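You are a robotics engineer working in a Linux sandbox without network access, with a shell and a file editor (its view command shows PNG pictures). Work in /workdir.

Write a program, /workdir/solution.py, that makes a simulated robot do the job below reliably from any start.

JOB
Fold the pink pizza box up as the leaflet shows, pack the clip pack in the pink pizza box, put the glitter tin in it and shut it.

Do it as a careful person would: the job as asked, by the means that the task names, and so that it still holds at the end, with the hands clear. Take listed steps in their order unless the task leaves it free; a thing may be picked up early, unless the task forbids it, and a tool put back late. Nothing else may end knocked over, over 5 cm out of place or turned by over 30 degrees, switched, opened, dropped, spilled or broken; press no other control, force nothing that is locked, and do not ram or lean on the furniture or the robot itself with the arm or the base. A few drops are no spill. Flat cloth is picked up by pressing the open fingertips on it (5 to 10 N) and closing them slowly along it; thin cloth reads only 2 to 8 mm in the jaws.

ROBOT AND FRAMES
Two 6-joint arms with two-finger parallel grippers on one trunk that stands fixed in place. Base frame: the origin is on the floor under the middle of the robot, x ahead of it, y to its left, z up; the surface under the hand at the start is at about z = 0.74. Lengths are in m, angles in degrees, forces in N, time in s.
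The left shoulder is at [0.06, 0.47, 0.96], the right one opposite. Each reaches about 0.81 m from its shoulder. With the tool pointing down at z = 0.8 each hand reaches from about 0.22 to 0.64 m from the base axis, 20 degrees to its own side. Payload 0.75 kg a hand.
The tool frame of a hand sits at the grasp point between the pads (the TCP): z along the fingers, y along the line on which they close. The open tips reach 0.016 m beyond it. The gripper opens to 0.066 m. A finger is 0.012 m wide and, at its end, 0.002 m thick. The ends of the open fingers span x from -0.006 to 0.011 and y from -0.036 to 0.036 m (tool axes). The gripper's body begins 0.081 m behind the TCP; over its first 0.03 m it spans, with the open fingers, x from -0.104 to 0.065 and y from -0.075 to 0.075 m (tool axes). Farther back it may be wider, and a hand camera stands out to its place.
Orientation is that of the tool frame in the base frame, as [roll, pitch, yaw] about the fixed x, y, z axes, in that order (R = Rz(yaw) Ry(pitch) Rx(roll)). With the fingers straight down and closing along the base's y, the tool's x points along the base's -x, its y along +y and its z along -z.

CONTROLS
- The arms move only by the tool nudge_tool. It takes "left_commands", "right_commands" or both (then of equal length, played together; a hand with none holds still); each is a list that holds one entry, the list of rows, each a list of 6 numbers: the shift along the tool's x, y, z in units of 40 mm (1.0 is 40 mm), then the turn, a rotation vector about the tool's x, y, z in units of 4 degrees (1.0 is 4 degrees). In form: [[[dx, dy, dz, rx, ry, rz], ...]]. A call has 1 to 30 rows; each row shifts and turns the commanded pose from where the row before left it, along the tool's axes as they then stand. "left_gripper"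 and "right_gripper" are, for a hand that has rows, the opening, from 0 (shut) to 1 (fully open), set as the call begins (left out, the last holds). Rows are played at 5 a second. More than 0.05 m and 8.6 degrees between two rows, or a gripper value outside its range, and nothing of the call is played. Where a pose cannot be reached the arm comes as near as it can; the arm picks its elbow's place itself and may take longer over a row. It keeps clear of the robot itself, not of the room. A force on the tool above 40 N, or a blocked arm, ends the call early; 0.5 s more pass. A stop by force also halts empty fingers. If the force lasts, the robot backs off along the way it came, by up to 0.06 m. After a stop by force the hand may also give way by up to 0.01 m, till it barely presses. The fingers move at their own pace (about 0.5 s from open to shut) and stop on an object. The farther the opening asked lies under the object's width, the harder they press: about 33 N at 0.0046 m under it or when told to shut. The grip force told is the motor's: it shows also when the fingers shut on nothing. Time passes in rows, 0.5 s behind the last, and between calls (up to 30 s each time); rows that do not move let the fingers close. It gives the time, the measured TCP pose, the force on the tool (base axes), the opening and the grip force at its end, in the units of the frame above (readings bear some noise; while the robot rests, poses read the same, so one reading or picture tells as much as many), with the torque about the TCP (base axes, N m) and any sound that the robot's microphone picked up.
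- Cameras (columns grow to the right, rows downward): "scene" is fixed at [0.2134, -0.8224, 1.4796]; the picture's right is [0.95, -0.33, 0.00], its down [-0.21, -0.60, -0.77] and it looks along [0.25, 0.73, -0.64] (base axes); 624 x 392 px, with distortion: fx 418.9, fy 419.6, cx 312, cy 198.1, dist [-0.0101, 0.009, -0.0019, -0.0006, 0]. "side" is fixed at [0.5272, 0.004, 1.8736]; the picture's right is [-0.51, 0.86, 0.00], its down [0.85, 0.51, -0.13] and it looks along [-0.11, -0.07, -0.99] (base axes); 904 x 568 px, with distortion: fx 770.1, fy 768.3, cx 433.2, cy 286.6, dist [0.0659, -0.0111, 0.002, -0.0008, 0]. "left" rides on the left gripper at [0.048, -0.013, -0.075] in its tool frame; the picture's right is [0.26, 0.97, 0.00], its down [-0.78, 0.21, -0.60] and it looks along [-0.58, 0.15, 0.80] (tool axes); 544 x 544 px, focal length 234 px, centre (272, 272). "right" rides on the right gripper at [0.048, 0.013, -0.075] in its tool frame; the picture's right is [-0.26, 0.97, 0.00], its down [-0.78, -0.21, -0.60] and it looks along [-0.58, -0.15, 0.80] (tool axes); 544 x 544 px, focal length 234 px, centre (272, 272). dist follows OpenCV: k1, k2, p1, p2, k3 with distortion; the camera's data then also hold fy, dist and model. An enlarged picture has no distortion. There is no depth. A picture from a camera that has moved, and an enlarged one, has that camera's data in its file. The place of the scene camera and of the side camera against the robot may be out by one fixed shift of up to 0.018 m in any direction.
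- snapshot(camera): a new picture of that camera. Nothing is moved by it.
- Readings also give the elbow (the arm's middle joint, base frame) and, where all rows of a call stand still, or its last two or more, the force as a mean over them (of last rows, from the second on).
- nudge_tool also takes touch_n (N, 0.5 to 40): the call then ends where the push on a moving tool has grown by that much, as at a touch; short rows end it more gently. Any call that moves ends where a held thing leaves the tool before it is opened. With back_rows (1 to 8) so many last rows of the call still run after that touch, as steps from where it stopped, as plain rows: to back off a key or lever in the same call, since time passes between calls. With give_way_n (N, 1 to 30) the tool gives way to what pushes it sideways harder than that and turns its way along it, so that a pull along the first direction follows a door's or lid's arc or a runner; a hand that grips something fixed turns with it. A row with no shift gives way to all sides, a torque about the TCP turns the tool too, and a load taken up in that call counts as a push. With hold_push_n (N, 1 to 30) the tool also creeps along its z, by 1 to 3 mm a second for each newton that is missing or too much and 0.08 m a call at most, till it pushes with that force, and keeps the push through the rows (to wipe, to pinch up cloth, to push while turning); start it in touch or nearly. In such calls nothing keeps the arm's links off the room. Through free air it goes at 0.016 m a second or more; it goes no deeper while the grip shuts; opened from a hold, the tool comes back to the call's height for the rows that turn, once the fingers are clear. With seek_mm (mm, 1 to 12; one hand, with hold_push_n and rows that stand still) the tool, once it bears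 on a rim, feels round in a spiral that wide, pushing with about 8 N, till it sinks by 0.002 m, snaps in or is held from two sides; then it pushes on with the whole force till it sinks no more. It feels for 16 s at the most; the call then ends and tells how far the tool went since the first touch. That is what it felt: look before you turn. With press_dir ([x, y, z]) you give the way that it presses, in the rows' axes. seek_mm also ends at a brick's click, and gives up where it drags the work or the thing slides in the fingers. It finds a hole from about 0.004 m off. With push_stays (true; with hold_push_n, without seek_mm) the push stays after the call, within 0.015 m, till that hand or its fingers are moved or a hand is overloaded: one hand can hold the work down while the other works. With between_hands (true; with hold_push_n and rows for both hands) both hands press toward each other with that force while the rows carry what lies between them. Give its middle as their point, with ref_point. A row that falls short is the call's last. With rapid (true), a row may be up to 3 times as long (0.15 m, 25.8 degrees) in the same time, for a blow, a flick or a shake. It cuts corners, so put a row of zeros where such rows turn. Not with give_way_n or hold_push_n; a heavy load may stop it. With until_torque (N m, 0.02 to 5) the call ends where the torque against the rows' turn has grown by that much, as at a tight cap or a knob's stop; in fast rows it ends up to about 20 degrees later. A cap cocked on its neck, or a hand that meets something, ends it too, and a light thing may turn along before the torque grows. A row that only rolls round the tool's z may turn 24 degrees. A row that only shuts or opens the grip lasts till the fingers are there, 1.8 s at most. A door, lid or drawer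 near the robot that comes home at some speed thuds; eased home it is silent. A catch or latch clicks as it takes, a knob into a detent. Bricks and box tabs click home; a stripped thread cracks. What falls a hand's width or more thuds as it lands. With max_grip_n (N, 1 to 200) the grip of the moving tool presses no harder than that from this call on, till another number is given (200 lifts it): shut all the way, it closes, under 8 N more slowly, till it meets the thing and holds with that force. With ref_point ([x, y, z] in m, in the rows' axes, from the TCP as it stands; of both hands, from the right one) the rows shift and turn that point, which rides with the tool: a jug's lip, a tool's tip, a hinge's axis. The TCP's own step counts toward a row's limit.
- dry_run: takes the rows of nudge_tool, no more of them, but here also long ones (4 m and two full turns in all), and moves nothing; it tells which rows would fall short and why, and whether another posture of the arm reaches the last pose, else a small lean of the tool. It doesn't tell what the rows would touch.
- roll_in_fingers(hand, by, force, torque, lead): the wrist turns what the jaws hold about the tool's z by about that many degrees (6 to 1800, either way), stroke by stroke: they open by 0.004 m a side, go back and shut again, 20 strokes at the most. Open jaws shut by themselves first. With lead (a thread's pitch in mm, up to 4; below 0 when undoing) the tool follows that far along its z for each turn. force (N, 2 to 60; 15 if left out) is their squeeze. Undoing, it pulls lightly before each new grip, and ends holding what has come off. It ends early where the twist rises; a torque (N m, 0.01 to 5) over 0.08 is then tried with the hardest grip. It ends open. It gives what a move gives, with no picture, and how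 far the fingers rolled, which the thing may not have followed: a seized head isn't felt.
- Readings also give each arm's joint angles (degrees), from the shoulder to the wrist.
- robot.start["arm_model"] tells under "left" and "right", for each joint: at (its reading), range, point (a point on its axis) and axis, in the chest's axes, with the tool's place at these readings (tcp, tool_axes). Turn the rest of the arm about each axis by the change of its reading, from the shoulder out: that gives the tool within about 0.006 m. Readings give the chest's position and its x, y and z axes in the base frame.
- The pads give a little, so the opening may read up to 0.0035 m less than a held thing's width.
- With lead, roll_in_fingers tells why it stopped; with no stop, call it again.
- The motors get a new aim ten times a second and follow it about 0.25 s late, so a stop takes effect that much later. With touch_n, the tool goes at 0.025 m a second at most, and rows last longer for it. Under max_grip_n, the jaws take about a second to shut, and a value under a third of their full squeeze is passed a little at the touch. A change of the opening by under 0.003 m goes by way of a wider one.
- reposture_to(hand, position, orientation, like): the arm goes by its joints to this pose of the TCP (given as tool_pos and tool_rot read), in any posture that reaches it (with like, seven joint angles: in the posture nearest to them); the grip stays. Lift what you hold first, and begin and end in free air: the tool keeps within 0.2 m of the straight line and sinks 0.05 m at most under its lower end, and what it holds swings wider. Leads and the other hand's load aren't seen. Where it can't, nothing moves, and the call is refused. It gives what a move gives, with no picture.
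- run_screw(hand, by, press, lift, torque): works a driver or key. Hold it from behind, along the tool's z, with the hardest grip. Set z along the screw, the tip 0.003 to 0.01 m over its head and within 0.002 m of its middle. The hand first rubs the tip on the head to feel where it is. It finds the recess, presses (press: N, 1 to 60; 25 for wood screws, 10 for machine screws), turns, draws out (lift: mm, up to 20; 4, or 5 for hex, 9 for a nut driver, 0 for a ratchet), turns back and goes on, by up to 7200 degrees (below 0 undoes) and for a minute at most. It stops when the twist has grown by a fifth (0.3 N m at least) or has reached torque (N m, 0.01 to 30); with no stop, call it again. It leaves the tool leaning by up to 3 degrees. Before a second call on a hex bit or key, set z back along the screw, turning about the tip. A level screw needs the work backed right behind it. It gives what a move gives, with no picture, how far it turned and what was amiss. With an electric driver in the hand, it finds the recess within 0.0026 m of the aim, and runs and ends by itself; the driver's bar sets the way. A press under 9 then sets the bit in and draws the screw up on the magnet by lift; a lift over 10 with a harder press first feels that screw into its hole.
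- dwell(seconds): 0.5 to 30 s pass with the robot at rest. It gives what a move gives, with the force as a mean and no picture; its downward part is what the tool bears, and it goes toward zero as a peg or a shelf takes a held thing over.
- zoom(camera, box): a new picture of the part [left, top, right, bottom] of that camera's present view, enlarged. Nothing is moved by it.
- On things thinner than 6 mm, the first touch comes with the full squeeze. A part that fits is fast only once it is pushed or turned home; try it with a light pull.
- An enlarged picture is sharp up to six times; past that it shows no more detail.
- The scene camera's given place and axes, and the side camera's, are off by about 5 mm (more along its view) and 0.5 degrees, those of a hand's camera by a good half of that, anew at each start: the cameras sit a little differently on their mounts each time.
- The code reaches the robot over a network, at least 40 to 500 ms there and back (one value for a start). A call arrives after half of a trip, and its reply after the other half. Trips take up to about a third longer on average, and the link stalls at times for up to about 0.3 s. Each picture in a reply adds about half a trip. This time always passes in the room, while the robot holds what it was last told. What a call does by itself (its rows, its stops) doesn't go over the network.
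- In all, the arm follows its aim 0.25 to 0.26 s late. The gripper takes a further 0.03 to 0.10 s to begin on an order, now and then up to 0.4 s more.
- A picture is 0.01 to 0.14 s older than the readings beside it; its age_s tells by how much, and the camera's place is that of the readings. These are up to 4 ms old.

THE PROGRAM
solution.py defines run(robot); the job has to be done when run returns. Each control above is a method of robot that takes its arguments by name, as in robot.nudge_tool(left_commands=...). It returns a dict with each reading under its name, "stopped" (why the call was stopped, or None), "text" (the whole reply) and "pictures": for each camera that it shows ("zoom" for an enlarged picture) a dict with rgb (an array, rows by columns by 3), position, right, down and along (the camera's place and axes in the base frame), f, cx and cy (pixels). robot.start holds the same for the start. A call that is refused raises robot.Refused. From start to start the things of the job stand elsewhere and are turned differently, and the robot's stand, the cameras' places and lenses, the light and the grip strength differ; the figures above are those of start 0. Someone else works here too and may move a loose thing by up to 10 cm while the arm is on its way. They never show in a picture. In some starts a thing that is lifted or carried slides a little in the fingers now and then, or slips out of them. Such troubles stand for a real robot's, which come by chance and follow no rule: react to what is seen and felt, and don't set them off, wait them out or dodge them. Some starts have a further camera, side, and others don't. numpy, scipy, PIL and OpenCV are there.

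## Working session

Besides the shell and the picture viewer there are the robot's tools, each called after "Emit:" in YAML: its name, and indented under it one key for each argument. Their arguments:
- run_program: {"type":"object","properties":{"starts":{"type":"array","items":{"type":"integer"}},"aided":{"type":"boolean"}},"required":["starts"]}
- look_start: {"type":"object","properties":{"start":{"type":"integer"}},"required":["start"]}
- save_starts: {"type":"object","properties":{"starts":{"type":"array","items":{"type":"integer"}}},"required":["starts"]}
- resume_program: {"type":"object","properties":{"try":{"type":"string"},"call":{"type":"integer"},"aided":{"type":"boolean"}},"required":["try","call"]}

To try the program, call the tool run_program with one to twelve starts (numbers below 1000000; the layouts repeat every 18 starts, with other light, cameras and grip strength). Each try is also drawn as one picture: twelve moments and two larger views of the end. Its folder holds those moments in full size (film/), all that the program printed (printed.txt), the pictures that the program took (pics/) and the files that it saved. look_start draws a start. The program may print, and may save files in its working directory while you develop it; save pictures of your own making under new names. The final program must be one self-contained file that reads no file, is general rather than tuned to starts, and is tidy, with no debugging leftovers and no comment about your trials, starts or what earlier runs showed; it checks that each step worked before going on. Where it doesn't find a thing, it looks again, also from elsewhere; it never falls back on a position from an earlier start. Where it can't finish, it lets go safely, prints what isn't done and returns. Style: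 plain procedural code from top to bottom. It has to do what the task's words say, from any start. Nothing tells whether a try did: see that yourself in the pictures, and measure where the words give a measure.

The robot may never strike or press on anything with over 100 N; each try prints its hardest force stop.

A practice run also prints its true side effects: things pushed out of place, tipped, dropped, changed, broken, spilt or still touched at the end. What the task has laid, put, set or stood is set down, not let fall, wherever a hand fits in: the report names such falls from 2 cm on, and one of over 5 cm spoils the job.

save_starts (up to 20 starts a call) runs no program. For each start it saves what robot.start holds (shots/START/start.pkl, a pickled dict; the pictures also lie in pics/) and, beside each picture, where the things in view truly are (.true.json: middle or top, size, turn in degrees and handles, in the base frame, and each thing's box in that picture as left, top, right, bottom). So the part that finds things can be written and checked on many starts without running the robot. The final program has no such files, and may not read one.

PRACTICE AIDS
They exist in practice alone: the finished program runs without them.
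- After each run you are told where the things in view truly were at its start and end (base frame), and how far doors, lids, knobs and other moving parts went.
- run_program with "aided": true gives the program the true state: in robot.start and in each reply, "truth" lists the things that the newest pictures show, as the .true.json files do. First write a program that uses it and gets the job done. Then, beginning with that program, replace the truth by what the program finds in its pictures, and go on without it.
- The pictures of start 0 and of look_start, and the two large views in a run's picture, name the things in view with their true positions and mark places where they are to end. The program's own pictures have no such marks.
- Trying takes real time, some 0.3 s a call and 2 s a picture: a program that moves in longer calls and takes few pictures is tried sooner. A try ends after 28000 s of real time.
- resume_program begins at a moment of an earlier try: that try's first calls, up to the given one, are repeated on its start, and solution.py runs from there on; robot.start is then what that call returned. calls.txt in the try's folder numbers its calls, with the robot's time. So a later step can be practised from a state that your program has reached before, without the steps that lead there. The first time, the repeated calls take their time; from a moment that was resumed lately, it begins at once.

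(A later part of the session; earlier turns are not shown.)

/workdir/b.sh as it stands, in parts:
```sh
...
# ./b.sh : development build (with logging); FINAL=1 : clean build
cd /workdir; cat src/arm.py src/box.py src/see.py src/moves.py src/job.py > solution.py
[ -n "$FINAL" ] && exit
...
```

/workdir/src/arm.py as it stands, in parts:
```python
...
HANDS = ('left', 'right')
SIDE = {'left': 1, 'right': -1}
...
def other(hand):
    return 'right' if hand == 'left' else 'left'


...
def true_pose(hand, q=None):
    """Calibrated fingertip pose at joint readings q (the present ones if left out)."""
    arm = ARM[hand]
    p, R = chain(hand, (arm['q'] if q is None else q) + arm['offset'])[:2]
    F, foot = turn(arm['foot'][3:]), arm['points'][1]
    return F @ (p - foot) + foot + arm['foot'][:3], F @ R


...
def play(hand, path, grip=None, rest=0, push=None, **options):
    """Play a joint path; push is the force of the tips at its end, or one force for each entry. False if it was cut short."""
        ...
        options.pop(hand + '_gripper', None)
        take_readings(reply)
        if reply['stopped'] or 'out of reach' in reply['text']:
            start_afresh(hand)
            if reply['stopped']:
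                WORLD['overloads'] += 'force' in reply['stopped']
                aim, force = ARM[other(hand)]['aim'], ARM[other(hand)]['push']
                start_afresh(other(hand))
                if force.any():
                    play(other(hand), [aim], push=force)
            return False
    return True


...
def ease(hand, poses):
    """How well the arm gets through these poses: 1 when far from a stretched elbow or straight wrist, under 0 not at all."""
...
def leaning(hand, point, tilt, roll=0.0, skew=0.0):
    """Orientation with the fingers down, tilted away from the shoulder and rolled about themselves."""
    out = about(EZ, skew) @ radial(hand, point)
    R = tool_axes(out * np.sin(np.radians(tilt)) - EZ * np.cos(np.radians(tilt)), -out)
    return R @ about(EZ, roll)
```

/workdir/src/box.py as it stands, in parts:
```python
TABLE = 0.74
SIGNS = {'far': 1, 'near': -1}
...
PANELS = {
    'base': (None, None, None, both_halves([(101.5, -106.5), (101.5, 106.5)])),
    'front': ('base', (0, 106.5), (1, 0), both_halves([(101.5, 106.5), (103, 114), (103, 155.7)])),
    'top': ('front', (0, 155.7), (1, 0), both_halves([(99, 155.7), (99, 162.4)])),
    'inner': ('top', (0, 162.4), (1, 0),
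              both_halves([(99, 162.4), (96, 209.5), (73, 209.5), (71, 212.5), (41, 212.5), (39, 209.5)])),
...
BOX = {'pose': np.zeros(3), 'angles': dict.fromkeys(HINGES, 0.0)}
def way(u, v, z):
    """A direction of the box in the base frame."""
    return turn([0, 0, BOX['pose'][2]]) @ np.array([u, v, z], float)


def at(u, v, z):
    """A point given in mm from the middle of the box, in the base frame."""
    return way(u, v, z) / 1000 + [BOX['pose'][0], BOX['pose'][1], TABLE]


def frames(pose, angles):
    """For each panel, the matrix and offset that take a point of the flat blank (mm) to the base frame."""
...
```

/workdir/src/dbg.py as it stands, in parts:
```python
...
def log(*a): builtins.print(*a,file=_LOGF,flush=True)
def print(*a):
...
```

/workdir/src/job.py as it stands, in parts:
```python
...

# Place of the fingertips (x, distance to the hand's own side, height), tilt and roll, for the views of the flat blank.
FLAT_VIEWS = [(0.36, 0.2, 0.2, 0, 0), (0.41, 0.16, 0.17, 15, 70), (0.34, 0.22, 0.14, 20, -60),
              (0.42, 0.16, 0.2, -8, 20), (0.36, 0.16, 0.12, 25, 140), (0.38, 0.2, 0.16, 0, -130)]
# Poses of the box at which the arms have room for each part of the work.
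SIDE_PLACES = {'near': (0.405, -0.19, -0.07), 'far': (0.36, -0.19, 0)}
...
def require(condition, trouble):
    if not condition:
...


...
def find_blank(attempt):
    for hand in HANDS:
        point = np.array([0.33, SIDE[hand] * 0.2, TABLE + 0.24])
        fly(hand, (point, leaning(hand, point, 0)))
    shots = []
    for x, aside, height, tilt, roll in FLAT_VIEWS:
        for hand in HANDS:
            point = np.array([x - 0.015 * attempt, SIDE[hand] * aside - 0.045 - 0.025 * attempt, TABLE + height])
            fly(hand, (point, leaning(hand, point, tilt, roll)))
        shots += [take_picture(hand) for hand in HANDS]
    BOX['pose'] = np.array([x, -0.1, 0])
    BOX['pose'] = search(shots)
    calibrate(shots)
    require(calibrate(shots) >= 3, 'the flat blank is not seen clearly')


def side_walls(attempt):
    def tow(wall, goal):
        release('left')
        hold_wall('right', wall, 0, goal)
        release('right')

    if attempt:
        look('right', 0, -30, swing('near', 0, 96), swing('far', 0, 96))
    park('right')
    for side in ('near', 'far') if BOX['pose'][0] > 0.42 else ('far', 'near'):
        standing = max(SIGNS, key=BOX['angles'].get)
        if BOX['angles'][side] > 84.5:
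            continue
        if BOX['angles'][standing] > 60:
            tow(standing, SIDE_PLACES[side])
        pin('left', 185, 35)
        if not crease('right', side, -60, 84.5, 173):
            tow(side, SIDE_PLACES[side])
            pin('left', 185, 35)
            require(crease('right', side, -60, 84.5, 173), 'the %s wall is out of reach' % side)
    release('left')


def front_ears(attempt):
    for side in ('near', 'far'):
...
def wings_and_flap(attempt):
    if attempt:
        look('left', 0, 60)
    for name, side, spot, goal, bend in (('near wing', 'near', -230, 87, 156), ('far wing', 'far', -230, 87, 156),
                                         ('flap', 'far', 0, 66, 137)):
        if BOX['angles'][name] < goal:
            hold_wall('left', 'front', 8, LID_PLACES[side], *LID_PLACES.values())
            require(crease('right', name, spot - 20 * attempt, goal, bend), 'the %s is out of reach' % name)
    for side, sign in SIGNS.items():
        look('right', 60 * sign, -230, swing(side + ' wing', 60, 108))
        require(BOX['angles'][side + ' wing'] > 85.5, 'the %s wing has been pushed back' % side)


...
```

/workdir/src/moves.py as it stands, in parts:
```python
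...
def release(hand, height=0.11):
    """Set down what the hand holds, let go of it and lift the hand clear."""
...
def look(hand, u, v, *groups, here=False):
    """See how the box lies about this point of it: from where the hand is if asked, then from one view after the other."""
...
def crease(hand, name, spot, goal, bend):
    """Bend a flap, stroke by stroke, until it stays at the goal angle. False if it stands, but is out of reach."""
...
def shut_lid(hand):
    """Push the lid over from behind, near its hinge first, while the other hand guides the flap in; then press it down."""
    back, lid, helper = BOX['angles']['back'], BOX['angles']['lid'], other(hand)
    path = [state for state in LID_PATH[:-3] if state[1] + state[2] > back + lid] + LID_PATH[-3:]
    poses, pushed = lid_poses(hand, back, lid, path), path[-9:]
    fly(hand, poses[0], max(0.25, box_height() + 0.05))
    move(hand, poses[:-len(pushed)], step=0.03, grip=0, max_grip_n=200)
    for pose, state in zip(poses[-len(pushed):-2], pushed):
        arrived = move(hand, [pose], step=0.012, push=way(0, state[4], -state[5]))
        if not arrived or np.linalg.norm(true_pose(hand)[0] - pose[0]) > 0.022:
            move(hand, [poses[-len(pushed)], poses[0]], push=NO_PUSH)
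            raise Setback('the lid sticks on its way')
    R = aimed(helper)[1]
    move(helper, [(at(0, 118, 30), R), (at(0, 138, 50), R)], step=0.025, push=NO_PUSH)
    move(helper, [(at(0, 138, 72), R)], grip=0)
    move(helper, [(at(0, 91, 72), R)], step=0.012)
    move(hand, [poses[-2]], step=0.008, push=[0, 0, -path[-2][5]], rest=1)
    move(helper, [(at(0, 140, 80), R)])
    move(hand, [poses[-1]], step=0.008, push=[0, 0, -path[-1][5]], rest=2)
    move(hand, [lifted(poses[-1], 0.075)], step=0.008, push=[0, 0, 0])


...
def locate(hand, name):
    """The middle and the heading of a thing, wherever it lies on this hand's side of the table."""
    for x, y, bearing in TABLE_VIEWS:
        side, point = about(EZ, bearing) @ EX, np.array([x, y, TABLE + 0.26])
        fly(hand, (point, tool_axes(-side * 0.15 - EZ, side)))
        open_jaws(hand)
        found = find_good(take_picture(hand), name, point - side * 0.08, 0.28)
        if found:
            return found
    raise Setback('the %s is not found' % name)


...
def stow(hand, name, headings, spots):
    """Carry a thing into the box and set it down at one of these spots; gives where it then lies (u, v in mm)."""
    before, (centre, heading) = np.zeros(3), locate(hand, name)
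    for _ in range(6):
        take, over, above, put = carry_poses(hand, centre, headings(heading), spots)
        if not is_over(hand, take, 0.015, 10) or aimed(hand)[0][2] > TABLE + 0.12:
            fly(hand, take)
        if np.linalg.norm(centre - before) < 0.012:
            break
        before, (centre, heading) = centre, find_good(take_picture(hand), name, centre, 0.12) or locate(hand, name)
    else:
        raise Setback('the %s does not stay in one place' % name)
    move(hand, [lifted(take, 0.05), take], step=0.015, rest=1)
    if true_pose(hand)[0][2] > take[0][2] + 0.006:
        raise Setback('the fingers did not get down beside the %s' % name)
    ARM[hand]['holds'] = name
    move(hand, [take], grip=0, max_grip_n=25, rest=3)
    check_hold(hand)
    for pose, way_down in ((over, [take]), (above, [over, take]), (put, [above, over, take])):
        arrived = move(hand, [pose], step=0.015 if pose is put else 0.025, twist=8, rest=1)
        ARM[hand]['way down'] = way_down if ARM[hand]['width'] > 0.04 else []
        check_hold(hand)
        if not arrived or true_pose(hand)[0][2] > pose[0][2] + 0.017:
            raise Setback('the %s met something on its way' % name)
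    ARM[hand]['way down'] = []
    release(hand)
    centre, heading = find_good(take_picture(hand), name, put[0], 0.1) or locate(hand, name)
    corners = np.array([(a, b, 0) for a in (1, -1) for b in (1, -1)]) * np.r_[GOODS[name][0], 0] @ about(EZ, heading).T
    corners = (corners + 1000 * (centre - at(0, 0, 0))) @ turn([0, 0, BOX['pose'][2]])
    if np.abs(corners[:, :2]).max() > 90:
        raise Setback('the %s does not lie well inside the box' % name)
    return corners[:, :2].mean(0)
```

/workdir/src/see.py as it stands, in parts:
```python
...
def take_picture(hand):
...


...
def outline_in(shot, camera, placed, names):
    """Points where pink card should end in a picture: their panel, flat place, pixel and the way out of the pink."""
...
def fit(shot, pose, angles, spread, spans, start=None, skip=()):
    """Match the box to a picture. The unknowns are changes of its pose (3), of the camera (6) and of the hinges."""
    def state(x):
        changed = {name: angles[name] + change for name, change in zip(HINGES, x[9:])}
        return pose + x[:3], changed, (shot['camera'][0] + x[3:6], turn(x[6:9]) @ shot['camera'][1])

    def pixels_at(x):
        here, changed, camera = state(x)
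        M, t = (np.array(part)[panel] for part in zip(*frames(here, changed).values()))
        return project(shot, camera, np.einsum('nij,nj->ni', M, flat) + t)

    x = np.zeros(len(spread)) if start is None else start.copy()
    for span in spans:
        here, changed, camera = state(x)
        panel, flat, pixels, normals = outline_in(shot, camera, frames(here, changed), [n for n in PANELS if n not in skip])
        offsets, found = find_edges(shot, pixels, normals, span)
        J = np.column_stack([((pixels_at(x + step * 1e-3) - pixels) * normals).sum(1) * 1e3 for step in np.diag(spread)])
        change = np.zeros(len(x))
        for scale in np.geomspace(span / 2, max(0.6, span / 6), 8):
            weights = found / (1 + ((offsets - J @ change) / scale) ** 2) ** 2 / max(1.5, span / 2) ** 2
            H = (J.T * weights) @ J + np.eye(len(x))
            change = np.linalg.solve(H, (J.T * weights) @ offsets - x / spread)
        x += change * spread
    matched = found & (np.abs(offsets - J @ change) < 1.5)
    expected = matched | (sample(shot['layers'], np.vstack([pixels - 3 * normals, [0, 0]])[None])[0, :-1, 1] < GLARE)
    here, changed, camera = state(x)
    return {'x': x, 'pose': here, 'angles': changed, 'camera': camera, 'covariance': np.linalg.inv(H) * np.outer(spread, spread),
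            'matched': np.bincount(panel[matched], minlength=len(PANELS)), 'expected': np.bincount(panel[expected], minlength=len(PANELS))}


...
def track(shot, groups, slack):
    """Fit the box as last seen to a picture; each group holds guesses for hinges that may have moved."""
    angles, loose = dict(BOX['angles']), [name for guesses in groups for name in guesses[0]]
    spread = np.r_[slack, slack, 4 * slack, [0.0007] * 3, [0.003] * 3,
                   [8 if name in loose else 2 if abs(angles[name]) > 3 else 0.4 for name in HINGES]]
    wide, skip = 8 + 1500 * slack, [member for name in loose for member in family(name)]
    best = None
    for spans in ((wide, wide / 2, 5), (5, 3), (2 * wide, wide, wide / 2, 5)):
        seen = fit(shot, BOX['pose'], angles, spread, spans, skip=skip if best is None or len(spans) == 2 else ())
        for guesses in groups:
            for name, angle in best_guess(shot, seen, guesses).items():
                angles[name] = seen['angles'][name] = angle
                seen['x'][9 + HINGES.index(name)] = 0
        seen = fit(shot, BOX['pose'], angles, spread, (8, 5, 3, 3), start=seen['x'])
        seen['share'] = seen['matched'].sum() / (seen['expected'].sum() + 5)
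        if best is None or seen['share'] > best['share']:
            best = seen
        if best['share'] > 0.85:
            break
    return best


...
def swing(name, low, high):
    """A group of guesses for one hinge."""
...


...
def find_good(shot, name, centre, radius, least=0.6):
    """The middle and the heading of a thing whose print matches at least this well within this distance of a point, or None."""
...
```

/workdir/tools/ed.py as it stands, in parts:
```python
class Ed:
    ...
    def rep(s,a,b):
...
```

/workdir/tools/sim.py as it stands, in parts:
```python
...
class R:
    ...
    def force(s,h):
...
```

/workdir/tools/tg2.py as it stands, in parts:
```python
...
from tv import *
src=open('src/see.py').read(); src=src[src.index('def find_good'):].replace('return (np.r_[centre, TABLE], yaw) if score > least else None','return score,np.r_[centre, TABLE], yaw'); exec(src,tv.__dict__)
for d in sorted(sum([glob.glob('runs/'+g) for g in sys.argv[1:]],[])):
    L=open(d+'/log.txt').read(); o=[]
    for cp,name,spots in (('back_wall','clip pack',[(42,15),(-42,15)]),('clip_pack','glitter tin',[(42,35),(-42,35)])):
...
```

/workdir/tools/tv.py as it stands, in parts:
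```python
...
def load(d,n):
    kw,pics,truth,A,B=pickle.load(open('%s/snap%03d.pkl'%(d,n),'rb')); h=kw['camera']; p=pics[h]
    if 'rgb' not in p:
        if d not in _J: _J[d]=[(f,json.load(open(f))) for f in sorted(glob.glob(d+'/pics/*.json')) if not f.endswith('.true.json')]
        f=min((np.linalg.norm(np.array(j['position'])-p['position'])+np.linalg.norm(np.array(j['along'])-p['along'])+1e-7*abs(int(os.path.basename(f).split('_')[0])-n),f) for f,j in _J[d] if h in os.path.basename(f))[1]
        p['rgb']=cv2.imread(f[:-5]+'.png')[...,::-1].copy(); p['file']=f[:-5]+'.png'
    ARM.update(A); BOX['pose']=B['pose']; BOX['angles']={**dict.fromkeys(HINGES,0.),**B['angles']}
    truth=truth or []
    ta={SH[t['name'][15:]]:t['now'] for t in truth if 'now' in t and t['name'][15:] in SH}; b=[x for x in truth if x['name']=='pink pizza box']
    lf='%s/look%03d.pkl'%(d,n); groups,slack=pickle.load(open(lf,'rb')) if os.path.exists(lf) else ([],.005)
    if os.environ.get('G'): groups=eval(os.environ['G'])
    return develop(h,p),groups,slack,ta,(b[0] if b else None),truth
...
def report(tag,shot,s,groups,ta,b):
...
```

```bash
cd /workdir && cat > /tmp/fv.py <<'E'
import sys; sys.path.insert(0,'/workdir/tools')
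from tv import *
d='runs/041_start200'; ns=sorted(int(f[-7:-4]) for f in glob.glob(d+'/snap*.pkl'))[:2]; S={}
for n in ns:
    s=load(d,n)[0]; S[s['hand']]=s
rel={}
for h,s in S.items():
    p,R=true_pose(h,s['q']); rel[h]=(R.T@(s['camera'][0]-p),R.T@s['camera'][1])
    cl=s['layers'][...,2]
P=[]
for k in range(200,218):
    for f in glob.glob('shots/%d/pics/*.true.json'%k):
        t=json.load(open(f)); t=t if isinstance(t,list) else t.get('things',t)
        b=[x for x in t if x['name']=='pink pizza box']
        if b: P.append((b[0]['centre'][0],b[0]['centre'][1],np.radians(b[0]['yaw']%360-180))); break
print(len(P),np.min(P,0),np.max(P,0))
def ev(x,mid,aside,height,tilt,roll):
    o=''
    for h in HANDS:
        pt=np.array([x,mid+SIDE[h]*aside,TABLE+height]); R=leaning(h,pt,tilt,roll); cam=(pt+R@rel[h][0],R@rel[h][1]); c=[]
        for p in P:
            px=outline_in(S[h],cam,frames(np.array(p),{}),list(PANELS))[2]; c.append(len(px))
        o+=' | %s min %d q25 %d med %d ease %.1f'%(h[0],min(c),np.percentile(c,25),np.median(c),ease(h,[(pt,R)]))
    print((x,mid,aside,height,tilt,roll),o,flush=True)
for v in FLAT_VIEWS: ev(v[0],-.045,*v[1:])
for v in [(.36,-.09,.2,.2,0,0),(.36,-.11,.18,.2,0,0),(.41,-.03,.16,.17,15,70),(.34,-.14,.2,.14,20,-60),(.34,-.17,.19,.16,15,-60),(.42,-.06,.16,.2,-8,20),(.36,-.03,.16,.14,25,140),(.36,-.045,.16,.16,20,140),(.34,-.14,.2,.16,0,-130),(.34,-.17,.19,.18,0,-130),(.32,-.19,.19,.18,0,-130)]: ev(*v)
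E
python3 /tmp/fv.py
```

```text
18 [ 0.259      -0.177      -0.50614548] [ 0.468      -0.037       0.41887902]
(0.36, -0.045, 0.2, 0.2, 0, 0)  | l min 48 q25 110 med 148 ease 1.0 | r min 114 q25 136 med 186 ease 1.0
(0.41, -0.045, 0.16, 0.17, 15, 70)  | l min 198 q25 257 med 274 ease 1.0 | r min 85 q25 111 med 145 ease 1.0
(0.34, -0.045, 0.22, 0.14, 20, -60)  | l min 49 q25 62 med 68 ease 1.0 | r min 140 q25 153 med 194 ease 1.0
(0.42, -0.045, 0.16, 0.2, -8, 20)  | l min 119 q25 211 med 241 ease 1.0 | r min 125 q25 143 med 163 ease 1.0
(0.36, -0.045, 0.16, 0.12, 25, 140)  | l min 126 q25 162 med 196 ease 1.0 | r min 146 q25 165 med 196 ease 1.0
(0.38, -0.045, 0.2, 0.16, 0, -130)  | l min 0 q25 26 med 61 ease 1.0 | r min 123 q25 179 med 215 ease 1.0
(0.36, -0.09, 0.2, 0.2, 0, 0)  | l min 80 q25 126 med 203 ease 1.0 | r min 97 q25 122 med 185 ease 1.0
(0.36, -0.11, 0.18, 0.2, 0, 0)  | l min 65 q25 168 med 208 ease 1.0 | r min 97 q25 122 med 185 ease 1.0
(0.41, -0.03, 0.16, 0.17, 15, 70)  | l min 198 q25 259 med 270 ease 1.0 | r min 83 q25 106 med 143 ease 1.0
(0.34, -0.14, 0.2, 0.14, 20, -60)  | l min 87 q25 102 med 128 ease 1.0 | r min 155 q25 167 med 192 ease 1.0
(0.34, -0.17, 0.19, 0.16, 15, -60)  | l min 66 q25 110 med 123 ease 1.0 | r min 163 q25 183 med 205 ease 1.0
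(0.42, -0.06, 0.16, 0.2, -8, 20)  | l min 141 q25 219 med 244 ease 1.0 | r min 133 q25 140 med 163 ease 1.0
(0.36, -0.03, 0.16, 0.14, 25, 140)  | l min 144 q25 188 med 217 ease 1.0 | r min 161 q25 180 med 200 ease 1.0
(0.36, -0.045, 0.16, 0.16, 20, 140)  | l min 129 q25 169 med 214 ease 1.0 | r min 167 q25 190 med 200 ease 1.0
(0.34, -0.14, 0.2, 0.16, 0, -130)  | l min 50 q25 64 med 73 ease 1.0 | r min 115 q25 175 med 215 ease 1.0
(0.34, -0.17, 0.19, 0.18, 0, -130)  | l min 70 q25 81 med 93 ease 1.0 | r min 109 q25 218 med 242 ease 1.0
(0.32, -0.19, 0.19, 0.18, 0, -130)  | l min 71 q25 81 med 89 ease 1.0 | r min 94 q25 208 med 242 ease 1.0
```

```bash
cd /workdir && PYTHONPATH=tools python3 - <<'E'
from ed import Ed
e=Ed('src/job.py')
a=e.s.index("# Place of the fingertips (x, distance"); b=e.s.index("# Poses of the box at which")
e.s=e.s[:a]+"""# Place of the fingertips (x, y of the left hand, y of the right one, height), tilt and roll, for the views of the flat blank.
FLAT_VIEWS = [(0.36, 0.115, -0.205, 0.14, 25, 140), (0.41, 0.115, -0.205, 0.17, 15, 70), (0.42, 0.1, -0.22, 0.2, -8, 20),
              (0.36, 0.1, -0.28, 0.2, 0, 0), (0.34, 0.06, -0.34, 0.14, 20, -60), (0.34, 0.02, -0.36, 0.18, 0, -130)]
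"""+e.s[b:]
e.rep("""    for x, aside, height, tilt, roll in FLAT_VIEWS:
        for hand in HANDS:
            point = np.array([x - 0.015 * attempt, SIDE[hand] * aside - 0.045 - 0.025 * attempt, TABLE + height])
""","""    for x, left, right, height, tilt, roll in FLAT_VIEWS:
        for hand, y in (('right', right), ('left', left)):
            point = np.array([x - 0.015 * attempt, y - 0.02 * attempt, TABLE + height])
""")
e.rep("BOX['pose'] = np.array([x, -0.1, 0])","BOX['pose'] = np.array([0.38, -0.1, 0])")
e.rep("""            require(crease('right', side, -60, 84.5, 173), 'the %s wall is out of reach' % side)
    release('left')
""","""            require(crease('right', side, -60, 84.5, 173), 'the %s wall is out of reach' % side)
    release('left')
    look('right', 0, -30, swing('near', 54, 96), swing('far', 54, 96))
    require(min(BOX['angles'][side] for side in SIGNS) > 82, 'a side wall leans outward')
""")
e.rep("('flap', 'far', 0, 66, 137)","('flap', 'far', 0, 63, 122)")
e=Ed('src/arm.py')
e.rep("""                if force.any():
                    play(other(hand), [aim], push=force)
""","""                for _ in range(4 if force.any() else 0):
                    if play(other(hand), [aim], push=force):
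                        break
""")
e=Ed('src/see.py')
e.rep("""    for spans in ((wide, wide / 2, 5), (5, 3), (2 * wide, wide, wide / 2, 5)):
        seen = fit(shot, BOX['pose'], angles, spread, spans, skip=skip if best is None or len(spans) == 2 else ())
""","""    for u, v, spans in ([(0, 0, (wide, wide / 2, 5)), (0, 0, (5, 3)), (0, 0, (2 * wide, wide, wide / 2, 5))]
                        + [(u, v, (wide, wide / 2, 5)) for u, v in ((-0.02, 0), (0.02, 0), (0, -0.02), (0, 0.02))]):
        pose = BOX['pose'] + way(u, v, 0)
        seen = fit(shot, pose, angles, spread, spans, skip=skip if len(spans) < 4 else ())
""")
e.rep("seen = fit(shot, BOX['pose'], angles, spread, (8, 5, 3, 3), start=seen['x'])","seen = fit(shot, pose, angles, spread, (8, 5, 3, 3), start=seen['x'])")
e=Ed('src/moves.py')
e.rep("point - side * 0.08, 0.28)","point - side * 0.08, 0.33)")
e.rep("find_good(take_picture(hand), name, centre, 0.12)","find_good(take_picture(hand), name, centre, 0.13)")
e.rep("""    centre, heading = find_good(take_picture(hand), name, put[0], 0.1) or locate(hand, name)
""","""    shot = take_picture(hand)
    centre, heading = find_good(shot, name, put[0], 0.13) or find_good(shot, name, put[0], 0.02, 0.35) or locate(hand, name)
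""")
e.rep("at(0, 138, 72)","at(0, 138, 69)").rep("at(0, 91, 72)","at(0, 91, 69)")
E
cat > tools/low.py <<'E'
"""redo all looks whose share was under .85 with the present src"""
import sys,re; sys.path.insert(0,'/workdir/tools')
from tv import *
for d in sorted(sum([glob.glob('runs/'+g) for g in sys.argv[1:]],[])):
    for l in open(d+'/log.txt'):
        m=re.match(r'(UN)?SEEN n(\d+) \w (\d+)/(\d+) \S+ (d\S+)?',l)
        if m and int(m[3])/(int(m[4])+5)<.85 and os.path.exists('%s/look%03d.pkl'%(d,int(m[2]))):
            shot,groups,slack,ta,b,_=load(d,int(m[2])); s=track(shot,groups,slack)
            if s['matched'].sum()!=int(m[3]) or s['expected'].sum()!=int(m[4]): print('OLD',d[5:],l.strip()[:130]); report('   NEW',shot,s,groups,ta,b); sys.stdout.flush()
E
(timeout 560 python3 tools/low.py '041_start20*' > /tmp/g1 & timeout 560 python3 tools/low.py '041_start21*' > /tmp/g2; wait); cat /tmp/g1 /tmp/g2
```

```text
OLD 041_start201 SEEN n33 r 141/164 P467,-135,-3 d-1,-1  0.9s
   NEW r 142/161 [-0. -2.] 
OLD 041_start201 SEEN n185 l 169/201 P332,-201,0 d-3,-3 ffe=-8(-8) 3.6s
   NEW l 166/195 [-5. -3.] ffe=-8(-8)~1.3
OLD 041_start201 SEEN n194 l 184/216 P332,-201,0 d-2,-4 front=0(0) top=-1(-0)~6 inner=-0(0)~6 5.1s
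   NEW l 173/202 [-4. -4.] front=1(0)~2.1 top=-1(-0)~5.8 inner=-1(0)~6.1
OLD 041_start201 SEEN n196 l 184/217 P332,-202,0 d-3,-4  1.1s
   NEW l 178/206 [-4. -4.] 
OLD 041_start201 SEEN n250 l 135/187 P337,-106,0 d-3,-4 front=31(52) top=45(56)~6 inner=64(56)~7 5.1s
   NEW l 110/134 [-3. 13.] front=70(52)~7.3 top=43(56)~6.1 inner=62(56)~6.4
OLD 041_start201 SEEN n256 l 117/149 P337,-106,0 d-3,-5 front=52(52) top=46(56)~6 inner=65(56)~6 4.8s
   NEW l 115/145 [-5. -5.] front=53(52)~1.5 top=46(56)~5.6 inner=65(56)~5.7
OLD 041_start201 SEEN n549 l 187/231 P401,-95,1 d-4,-4 back=88 lid=90(91) flap=81(89) 5.4s
   NEW l 142/155 [-1. -4.] back=87(-99)~1.8 lid=92(91)~1.7 flap=81(89)~2.0
OLD 041_start203 UNSEEN n308 r 207/269 P418,-98,1 d5,-2 nw=106(79)~7 1.6s
   NEW r 206/266 [ 6. -2.] nw=106(79)~6.8
OLD 041_start204 SEEN n180 l 183/239 P405,-188,-3 d-2,2 nfe=-38(-38) nbe=-50(-38) 3.5s
   NEW l 192/248 [-3.  1.] nfe=-39(-38)~0.7 nbe=-50(-38)~2.0
OLD 041_start204 SEEN n188 l 185/266 P404,-188,-3 d-2,2 nfe=90(89) nbe=-50(-38) 3.7s
   NEW l 186/266 [-1.  2.] nfe=90(89)~1.2 nbe=-50(-38)~2.0
OLD 041_start204 SEEN n189 l 190/264 P405,-188,-3 d-2,3 ffe=-5(-5) nbe=-50(-38) 3.5s
   NEW l 191/264 [-3.  2.] ffe=-5(-5)~1.5 nbe=-50(-38)~2.0
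OLD 041_start204 UNSEEN n342 r 222/303 P417,-95,2 d-2,3 nw=108(92)~7 1.6s
   NEW r 224/302 [-1.  3.] nw=108(92)~6.6
OLD 041_start205 SEEN n441 r 72/80 P370,-101,1 d6,2  0.5s
   NEW r 71/75 [10.  2.] 
OLD 041_start206 SEEN n62 r 94/107 P259,-79,7 d4,-5 far=37(36) ffe=-0(-0) fbe=2(0) 3.7s
   NEW r 96/109 [ 2. -5.] far=34(36)~1.7 ffe=1(-0)~1.3 fbe=1(0)~2.4
OLD 041_start208 UNSEEN n401 r 178/238 P342,-105,-5 d1,1 fw=109(91)~7 1.5s
   NEW r 179/239 [ 1. -1.] fw=109(91)~7.0
OLD 041_start208 SEEN n403 r 110/128 P343,-105,-5 d0,1 fw=91(91) 1.4s
   NEW r 110/125 [2. 1.] fw=91(91)~0.9
OLD 041_start211 UNSEEN n325 r 201/262 P415,-96,1 d5,-0 nw=108(81)~7 1.6s
   NEW r 200/257 [ 6. -0.] nw=108(81)~6.6
OLD 041_start213 SEEN n33 r 183/212 P423,-98,-13 d8,1  1.4s
   NEW r 184/212 [7. 1.] 
OLD 041_start213 UNSEEN n142 r 56/102 P351,-192,-2 d26,-0 far=65(35)~5 ffe=3(0)~3 fbe=1(0) nbe=-8(-18) 3.8s
   NEW r 105/109 [7. 0.] far=34(35)~1.7 ffe=1(0)~1.3 fbe=-1(0)~2.5 nbe=-8(-18)~2.0
OLD 041_start213 UNSEEN n144 r 54/102 P351,-191,-2 d26,1 far=83(35)~5 ffe=-2(0)~3 fbe=1(0) nbe=-8(-18) 3.9s
   NEW r 141/168 [7. 1.] far=40(35)~4.8 ffe=-1(0)~2.3 fbe=-0(0)~5.1 nbe=-8(-18)~2.0
OLD 041_start213 UNSEEN n146 r 40/61 P353,-187,-2 d27,4 far=76(35)~5 ffe=-60(0)~8 fbe=5(0)~3 nbe=-8(-18) 3.7s
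   NEW r 110/126 [6. 1.] far=27(35)~4.6 ffe=-60(0)~8.0 fbe=3(0)~4.4 nbe=-8(-18)~2.0
OLD 041_start213 UNSEEN n148 r 82/122 P351,-192,-2 d25,-1 far=71(35)~5 ffe=3(0)~4 fbe=1(0) nbe=-8(-18) 4.2s
   NEW r 119/123 [ 7. -0.] far=33(35)~2.3 ffe=1(0)~1.8 fbe=-0(0)~2.6 nbe=-8(-18)~2.0
OLD 041_start213 SEEN n150 r 140/196 P335,-192,-2 d10,-0 far=20(35)~4 ffe=-60(0)~8 fbe=-1(0)~3 nbe=-8(-18) 4.1s
   NEW r 184/231 [ 7. -0.] far=35(35)~4.6 ffe=-60(0)~8.0 fbe=-5(0)~3.7 nbe=-8(-18)~2.0
OLD 041_start213 SEEN n172 r 75/99 P330,-192,-2 d20,0 far=89(75) ffe=-0(-1)~8 fbe=-24(-1)~8 nbe=-8(-18) 3.5s
   NEW r 102/103 [7. 1.] far=74(75)~1.0 ffe=-1(-1)~1.0 fbe=-1(-1)~1.0 nbe=-8(-18)~2.0
OLD 041_start213 UNSEEN n176 l 101/196 P329,-193,-2 d19,-0 far=89(75) nfe=-35(-18) nbe=-8(-18) 3.3s
   NEW l 117/178 [7. 0.] far=89(75)~2.0 nfe=-19(-18)~0.6 nbe=-8(-18)~2.0
OLD 041_start213 UNSEEN n178 l 120/224 P328,-192,-3 d17,0 far=88(75) nfe=1(-18) nbe=-8(-18) 3.7s
   NEW l 168/228 [7. 0.] far=89(75)~2.0 nfe=-19(-18)~1.2 nbe=-8(-18)~2.0
OLD 041_start213 UNSEEN n180 l 71/131 P330,-193,-1 d20,-0 far=89(75) nfe=-37(-18)~3 nbe=-8(-18) 3.0s
   NEW l 72/122 [6. 0.] far=89(75)~2.0 nfe=-19(-18)~0.6 nbe=-8(-18)~2.0
OLD 041_start213 UNSEEN n182 l 118/209 P327,-193,-3 d17,-0 far=88(75) nfe=-36(-18)~3 nbe=-8(-18) 3.7s
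   NEW l 150/221 [7. 1.] far=89(75)~2.0 nfe=-19(-18)~1.0 nbe=-8(-18)~2.0
OLD 041_start213 UNSEEN n184 l 82/159 P330,-193,-2 d20,-1 far=89(75) nfe=-35(-18) nbe=-8(-18) 2.8s
   NEW l 113/157 [ 7. -0.] far=89(75)~2.0 nfe=-19(-18)~0.5 nbe=-8(-18)~2.0
OLD 041_start213 UNSEEN n184 l 118/178 P318,-192,-1 d7,0 far=89(75) nfe=-19(-18) nbe=-8(-18) 3.3s
   NEW l 113/157 [ 7. -0.] far=89(75)~2.0 nfe=-19(-18)~0.5 nbe=-8(-18)~2.0
OLD 041_start213 SEEN n184 l 168/228 P319,-192,-1 d8,0 far=89(75) nfe=-19(-18) nbe=-8(-18) 3.7s
   NEW l 113/157 [ 7. -0.] far=89(75)~2.0 nfe=-19(-18)~0.5 nbe=-8(-18)~2.0
OLD 041_start213 SEEN n194 l 171/236 P404,-186,-5 d7,0 far=88(75) nbe=-8(-18) 1.0s
   NEW l 169/233 [7. 1.] far=88(75)~1.9 nbe=-8(-18)~2.0
OLD 041_start213 SEEN n280 l 148/199 P339,-106,-0 d7,-2 front=49(51)~3 top=43(48)~6 inner=62(6)~7 far=86(75) nbe=-8(-18) 5.1s
   NEW l 146/194 [ 5. -3.] front=49(51)~3.3 top=44(48)~6.3 inner=63(6)~6.6 far=86(75)~2.0 nbe=-8(-18)~2.0
OLD 041_start213 UNSEEN n318 l 95/180 P341,-106,-1 d8,0 front=54(52) top=34(31)~5 inner=54(59)~6 far=86(75) nbe=-8(-18) 3.1s
   NEW l 82/121 [10. 18.] front=62(52)~7.4 top=42(31)~6.2 inner=61(59)~6.5 far=84(75)~1.6 nbe=-8(-18)~2.0
OLD 041_start213 UNSEEN n344 l 94/166 P342,-109,-2 d7,-1 front=54(53) top=37(33)~5 inner=56(60)~6 far=86(75) nbe=-8(-18) 3.2s
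   NEW l 82/120 [ 9. 17.] front=63(53)~7.4 top=42(33)~6.2 inner=61(60)~6.5 far=83(75)~1.6 nbe=-8(-18)~2.0
OLD 041_start214 SEEN n414 r 100/147 P352,-101,-3 d5,3 fw=0(0) 1.4s
   NEW r 100/138 [7. 4.] fw=0(0)~1.2
OLD 041_start214 SEEN n426 r 99/139 P350,-101,-3 d5,3 fw=1(0) 1.4s
   NEW r 98/137 [7. 3.] fw=1(0)~1.2
OLD 041_start214 SEEN n460 r 92/135 P349,-102,-4 d5,3 fw=0(0) 2.5s
   NEW r 93/133 [7. 3.] fw=0(0)~1.2
OLD 041_start214 UNSEEN n507 r 9/67 P364,-99,0 d-3,2  0.8s
   NEW r 88/93 [12.  3.] 
OLD 041_start214 UNSEEN n509 r 40/224 P370,-100,1 d2,1  0.9s
   NEW r 188/243 [10.  3.] 
OLD 041_start214 UNSEEN n511 r 16/98 P366,-101,1 d-2,1  0.9s
   NEW r 96/101 [12.  2.] 
OLD 041_start216 SEEN n240 l 185/219 P336,-201,0 d5,-1 front=-1(0) top=-0(-0)~6 inner=-0(0)~6 nbe=-1(-13) 5.1s
   NEW l 185/217 [ 6. -1.] front=-1(0)~2.1 top=-0(-0)~5.8 inner=-0(0)~6.2 nbe=-1(-13)~0.4
OLD 041_start216 SEEN n242 l 193/226 P336,-201,0 d6,-1 nbe=-1(-13) 1.2s
   NEW l 193/223 [ 8. -1.] nbe=-1(-13)~0.4
OLD 041_start216 SEEN n253 l 197/227 P337,-203,-0 d5,-2 front=36(37) top=2(1)~6 inner=1(1)~5 nbe=-1(-13) 4.9s
   NEW l 195/212 [ 3. -2.] front=37(37)~1.5 top=2(1)~5.5 inner=1(1)~5.5 nbe=-1(-13)~0.4
OLD 041_start216 UNSEEN n356 r 205/265 P419,-97,2 d5,0 nw=101(79)~7 1.6s
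   NEW r 173/177 [3. 0.] nw=80(79)~1.0
OLD 041_start217 SEEN n187 l 172/202 P421,-184,-0 d-2,1 ffe=-1(-11) nfe=-33(-32) nbe=-0(-32) 3.3s
   NEW l 174/200 [-1.  1.] ffe=-1(-11)~0.4 nfe=-33(-32)~0.5 nbe=-0(-32)~0.4
OLD 041_start217 SEEN n201 l 210/245 P403,-191,-4 d-1,0 ffe=-1(-11) nfe=90(89) nbe=-0(-32) 3.4s
   NEW l 210/244 [-0.  0.] ffe=-1(-11)~0.4 nfe=90(89)~1.1 nbe=-0(-32)~0.4
OLD 041_start217 UNSEEN n287 r 255/299 P366,-98,-0 d-2,1 fbe=108(85)~8 nbe=-0(-32) 3.5s
   NEW r 254/297 [-1. -0.] fbe=102(85)~8.0 nbe=-0(-32)~0.4
OLD 041_start217 SEEN n304 r 161/198 P411,-98,-2 d-1,1  1.1s
   NEW r 158/194 [-0. -0.] 
OLD 041_start217 SEEN n413 r 67/86 P361,-104,-0 d-0,2  0.5s
   NEW r 68/87 [-4.  2.] 
```

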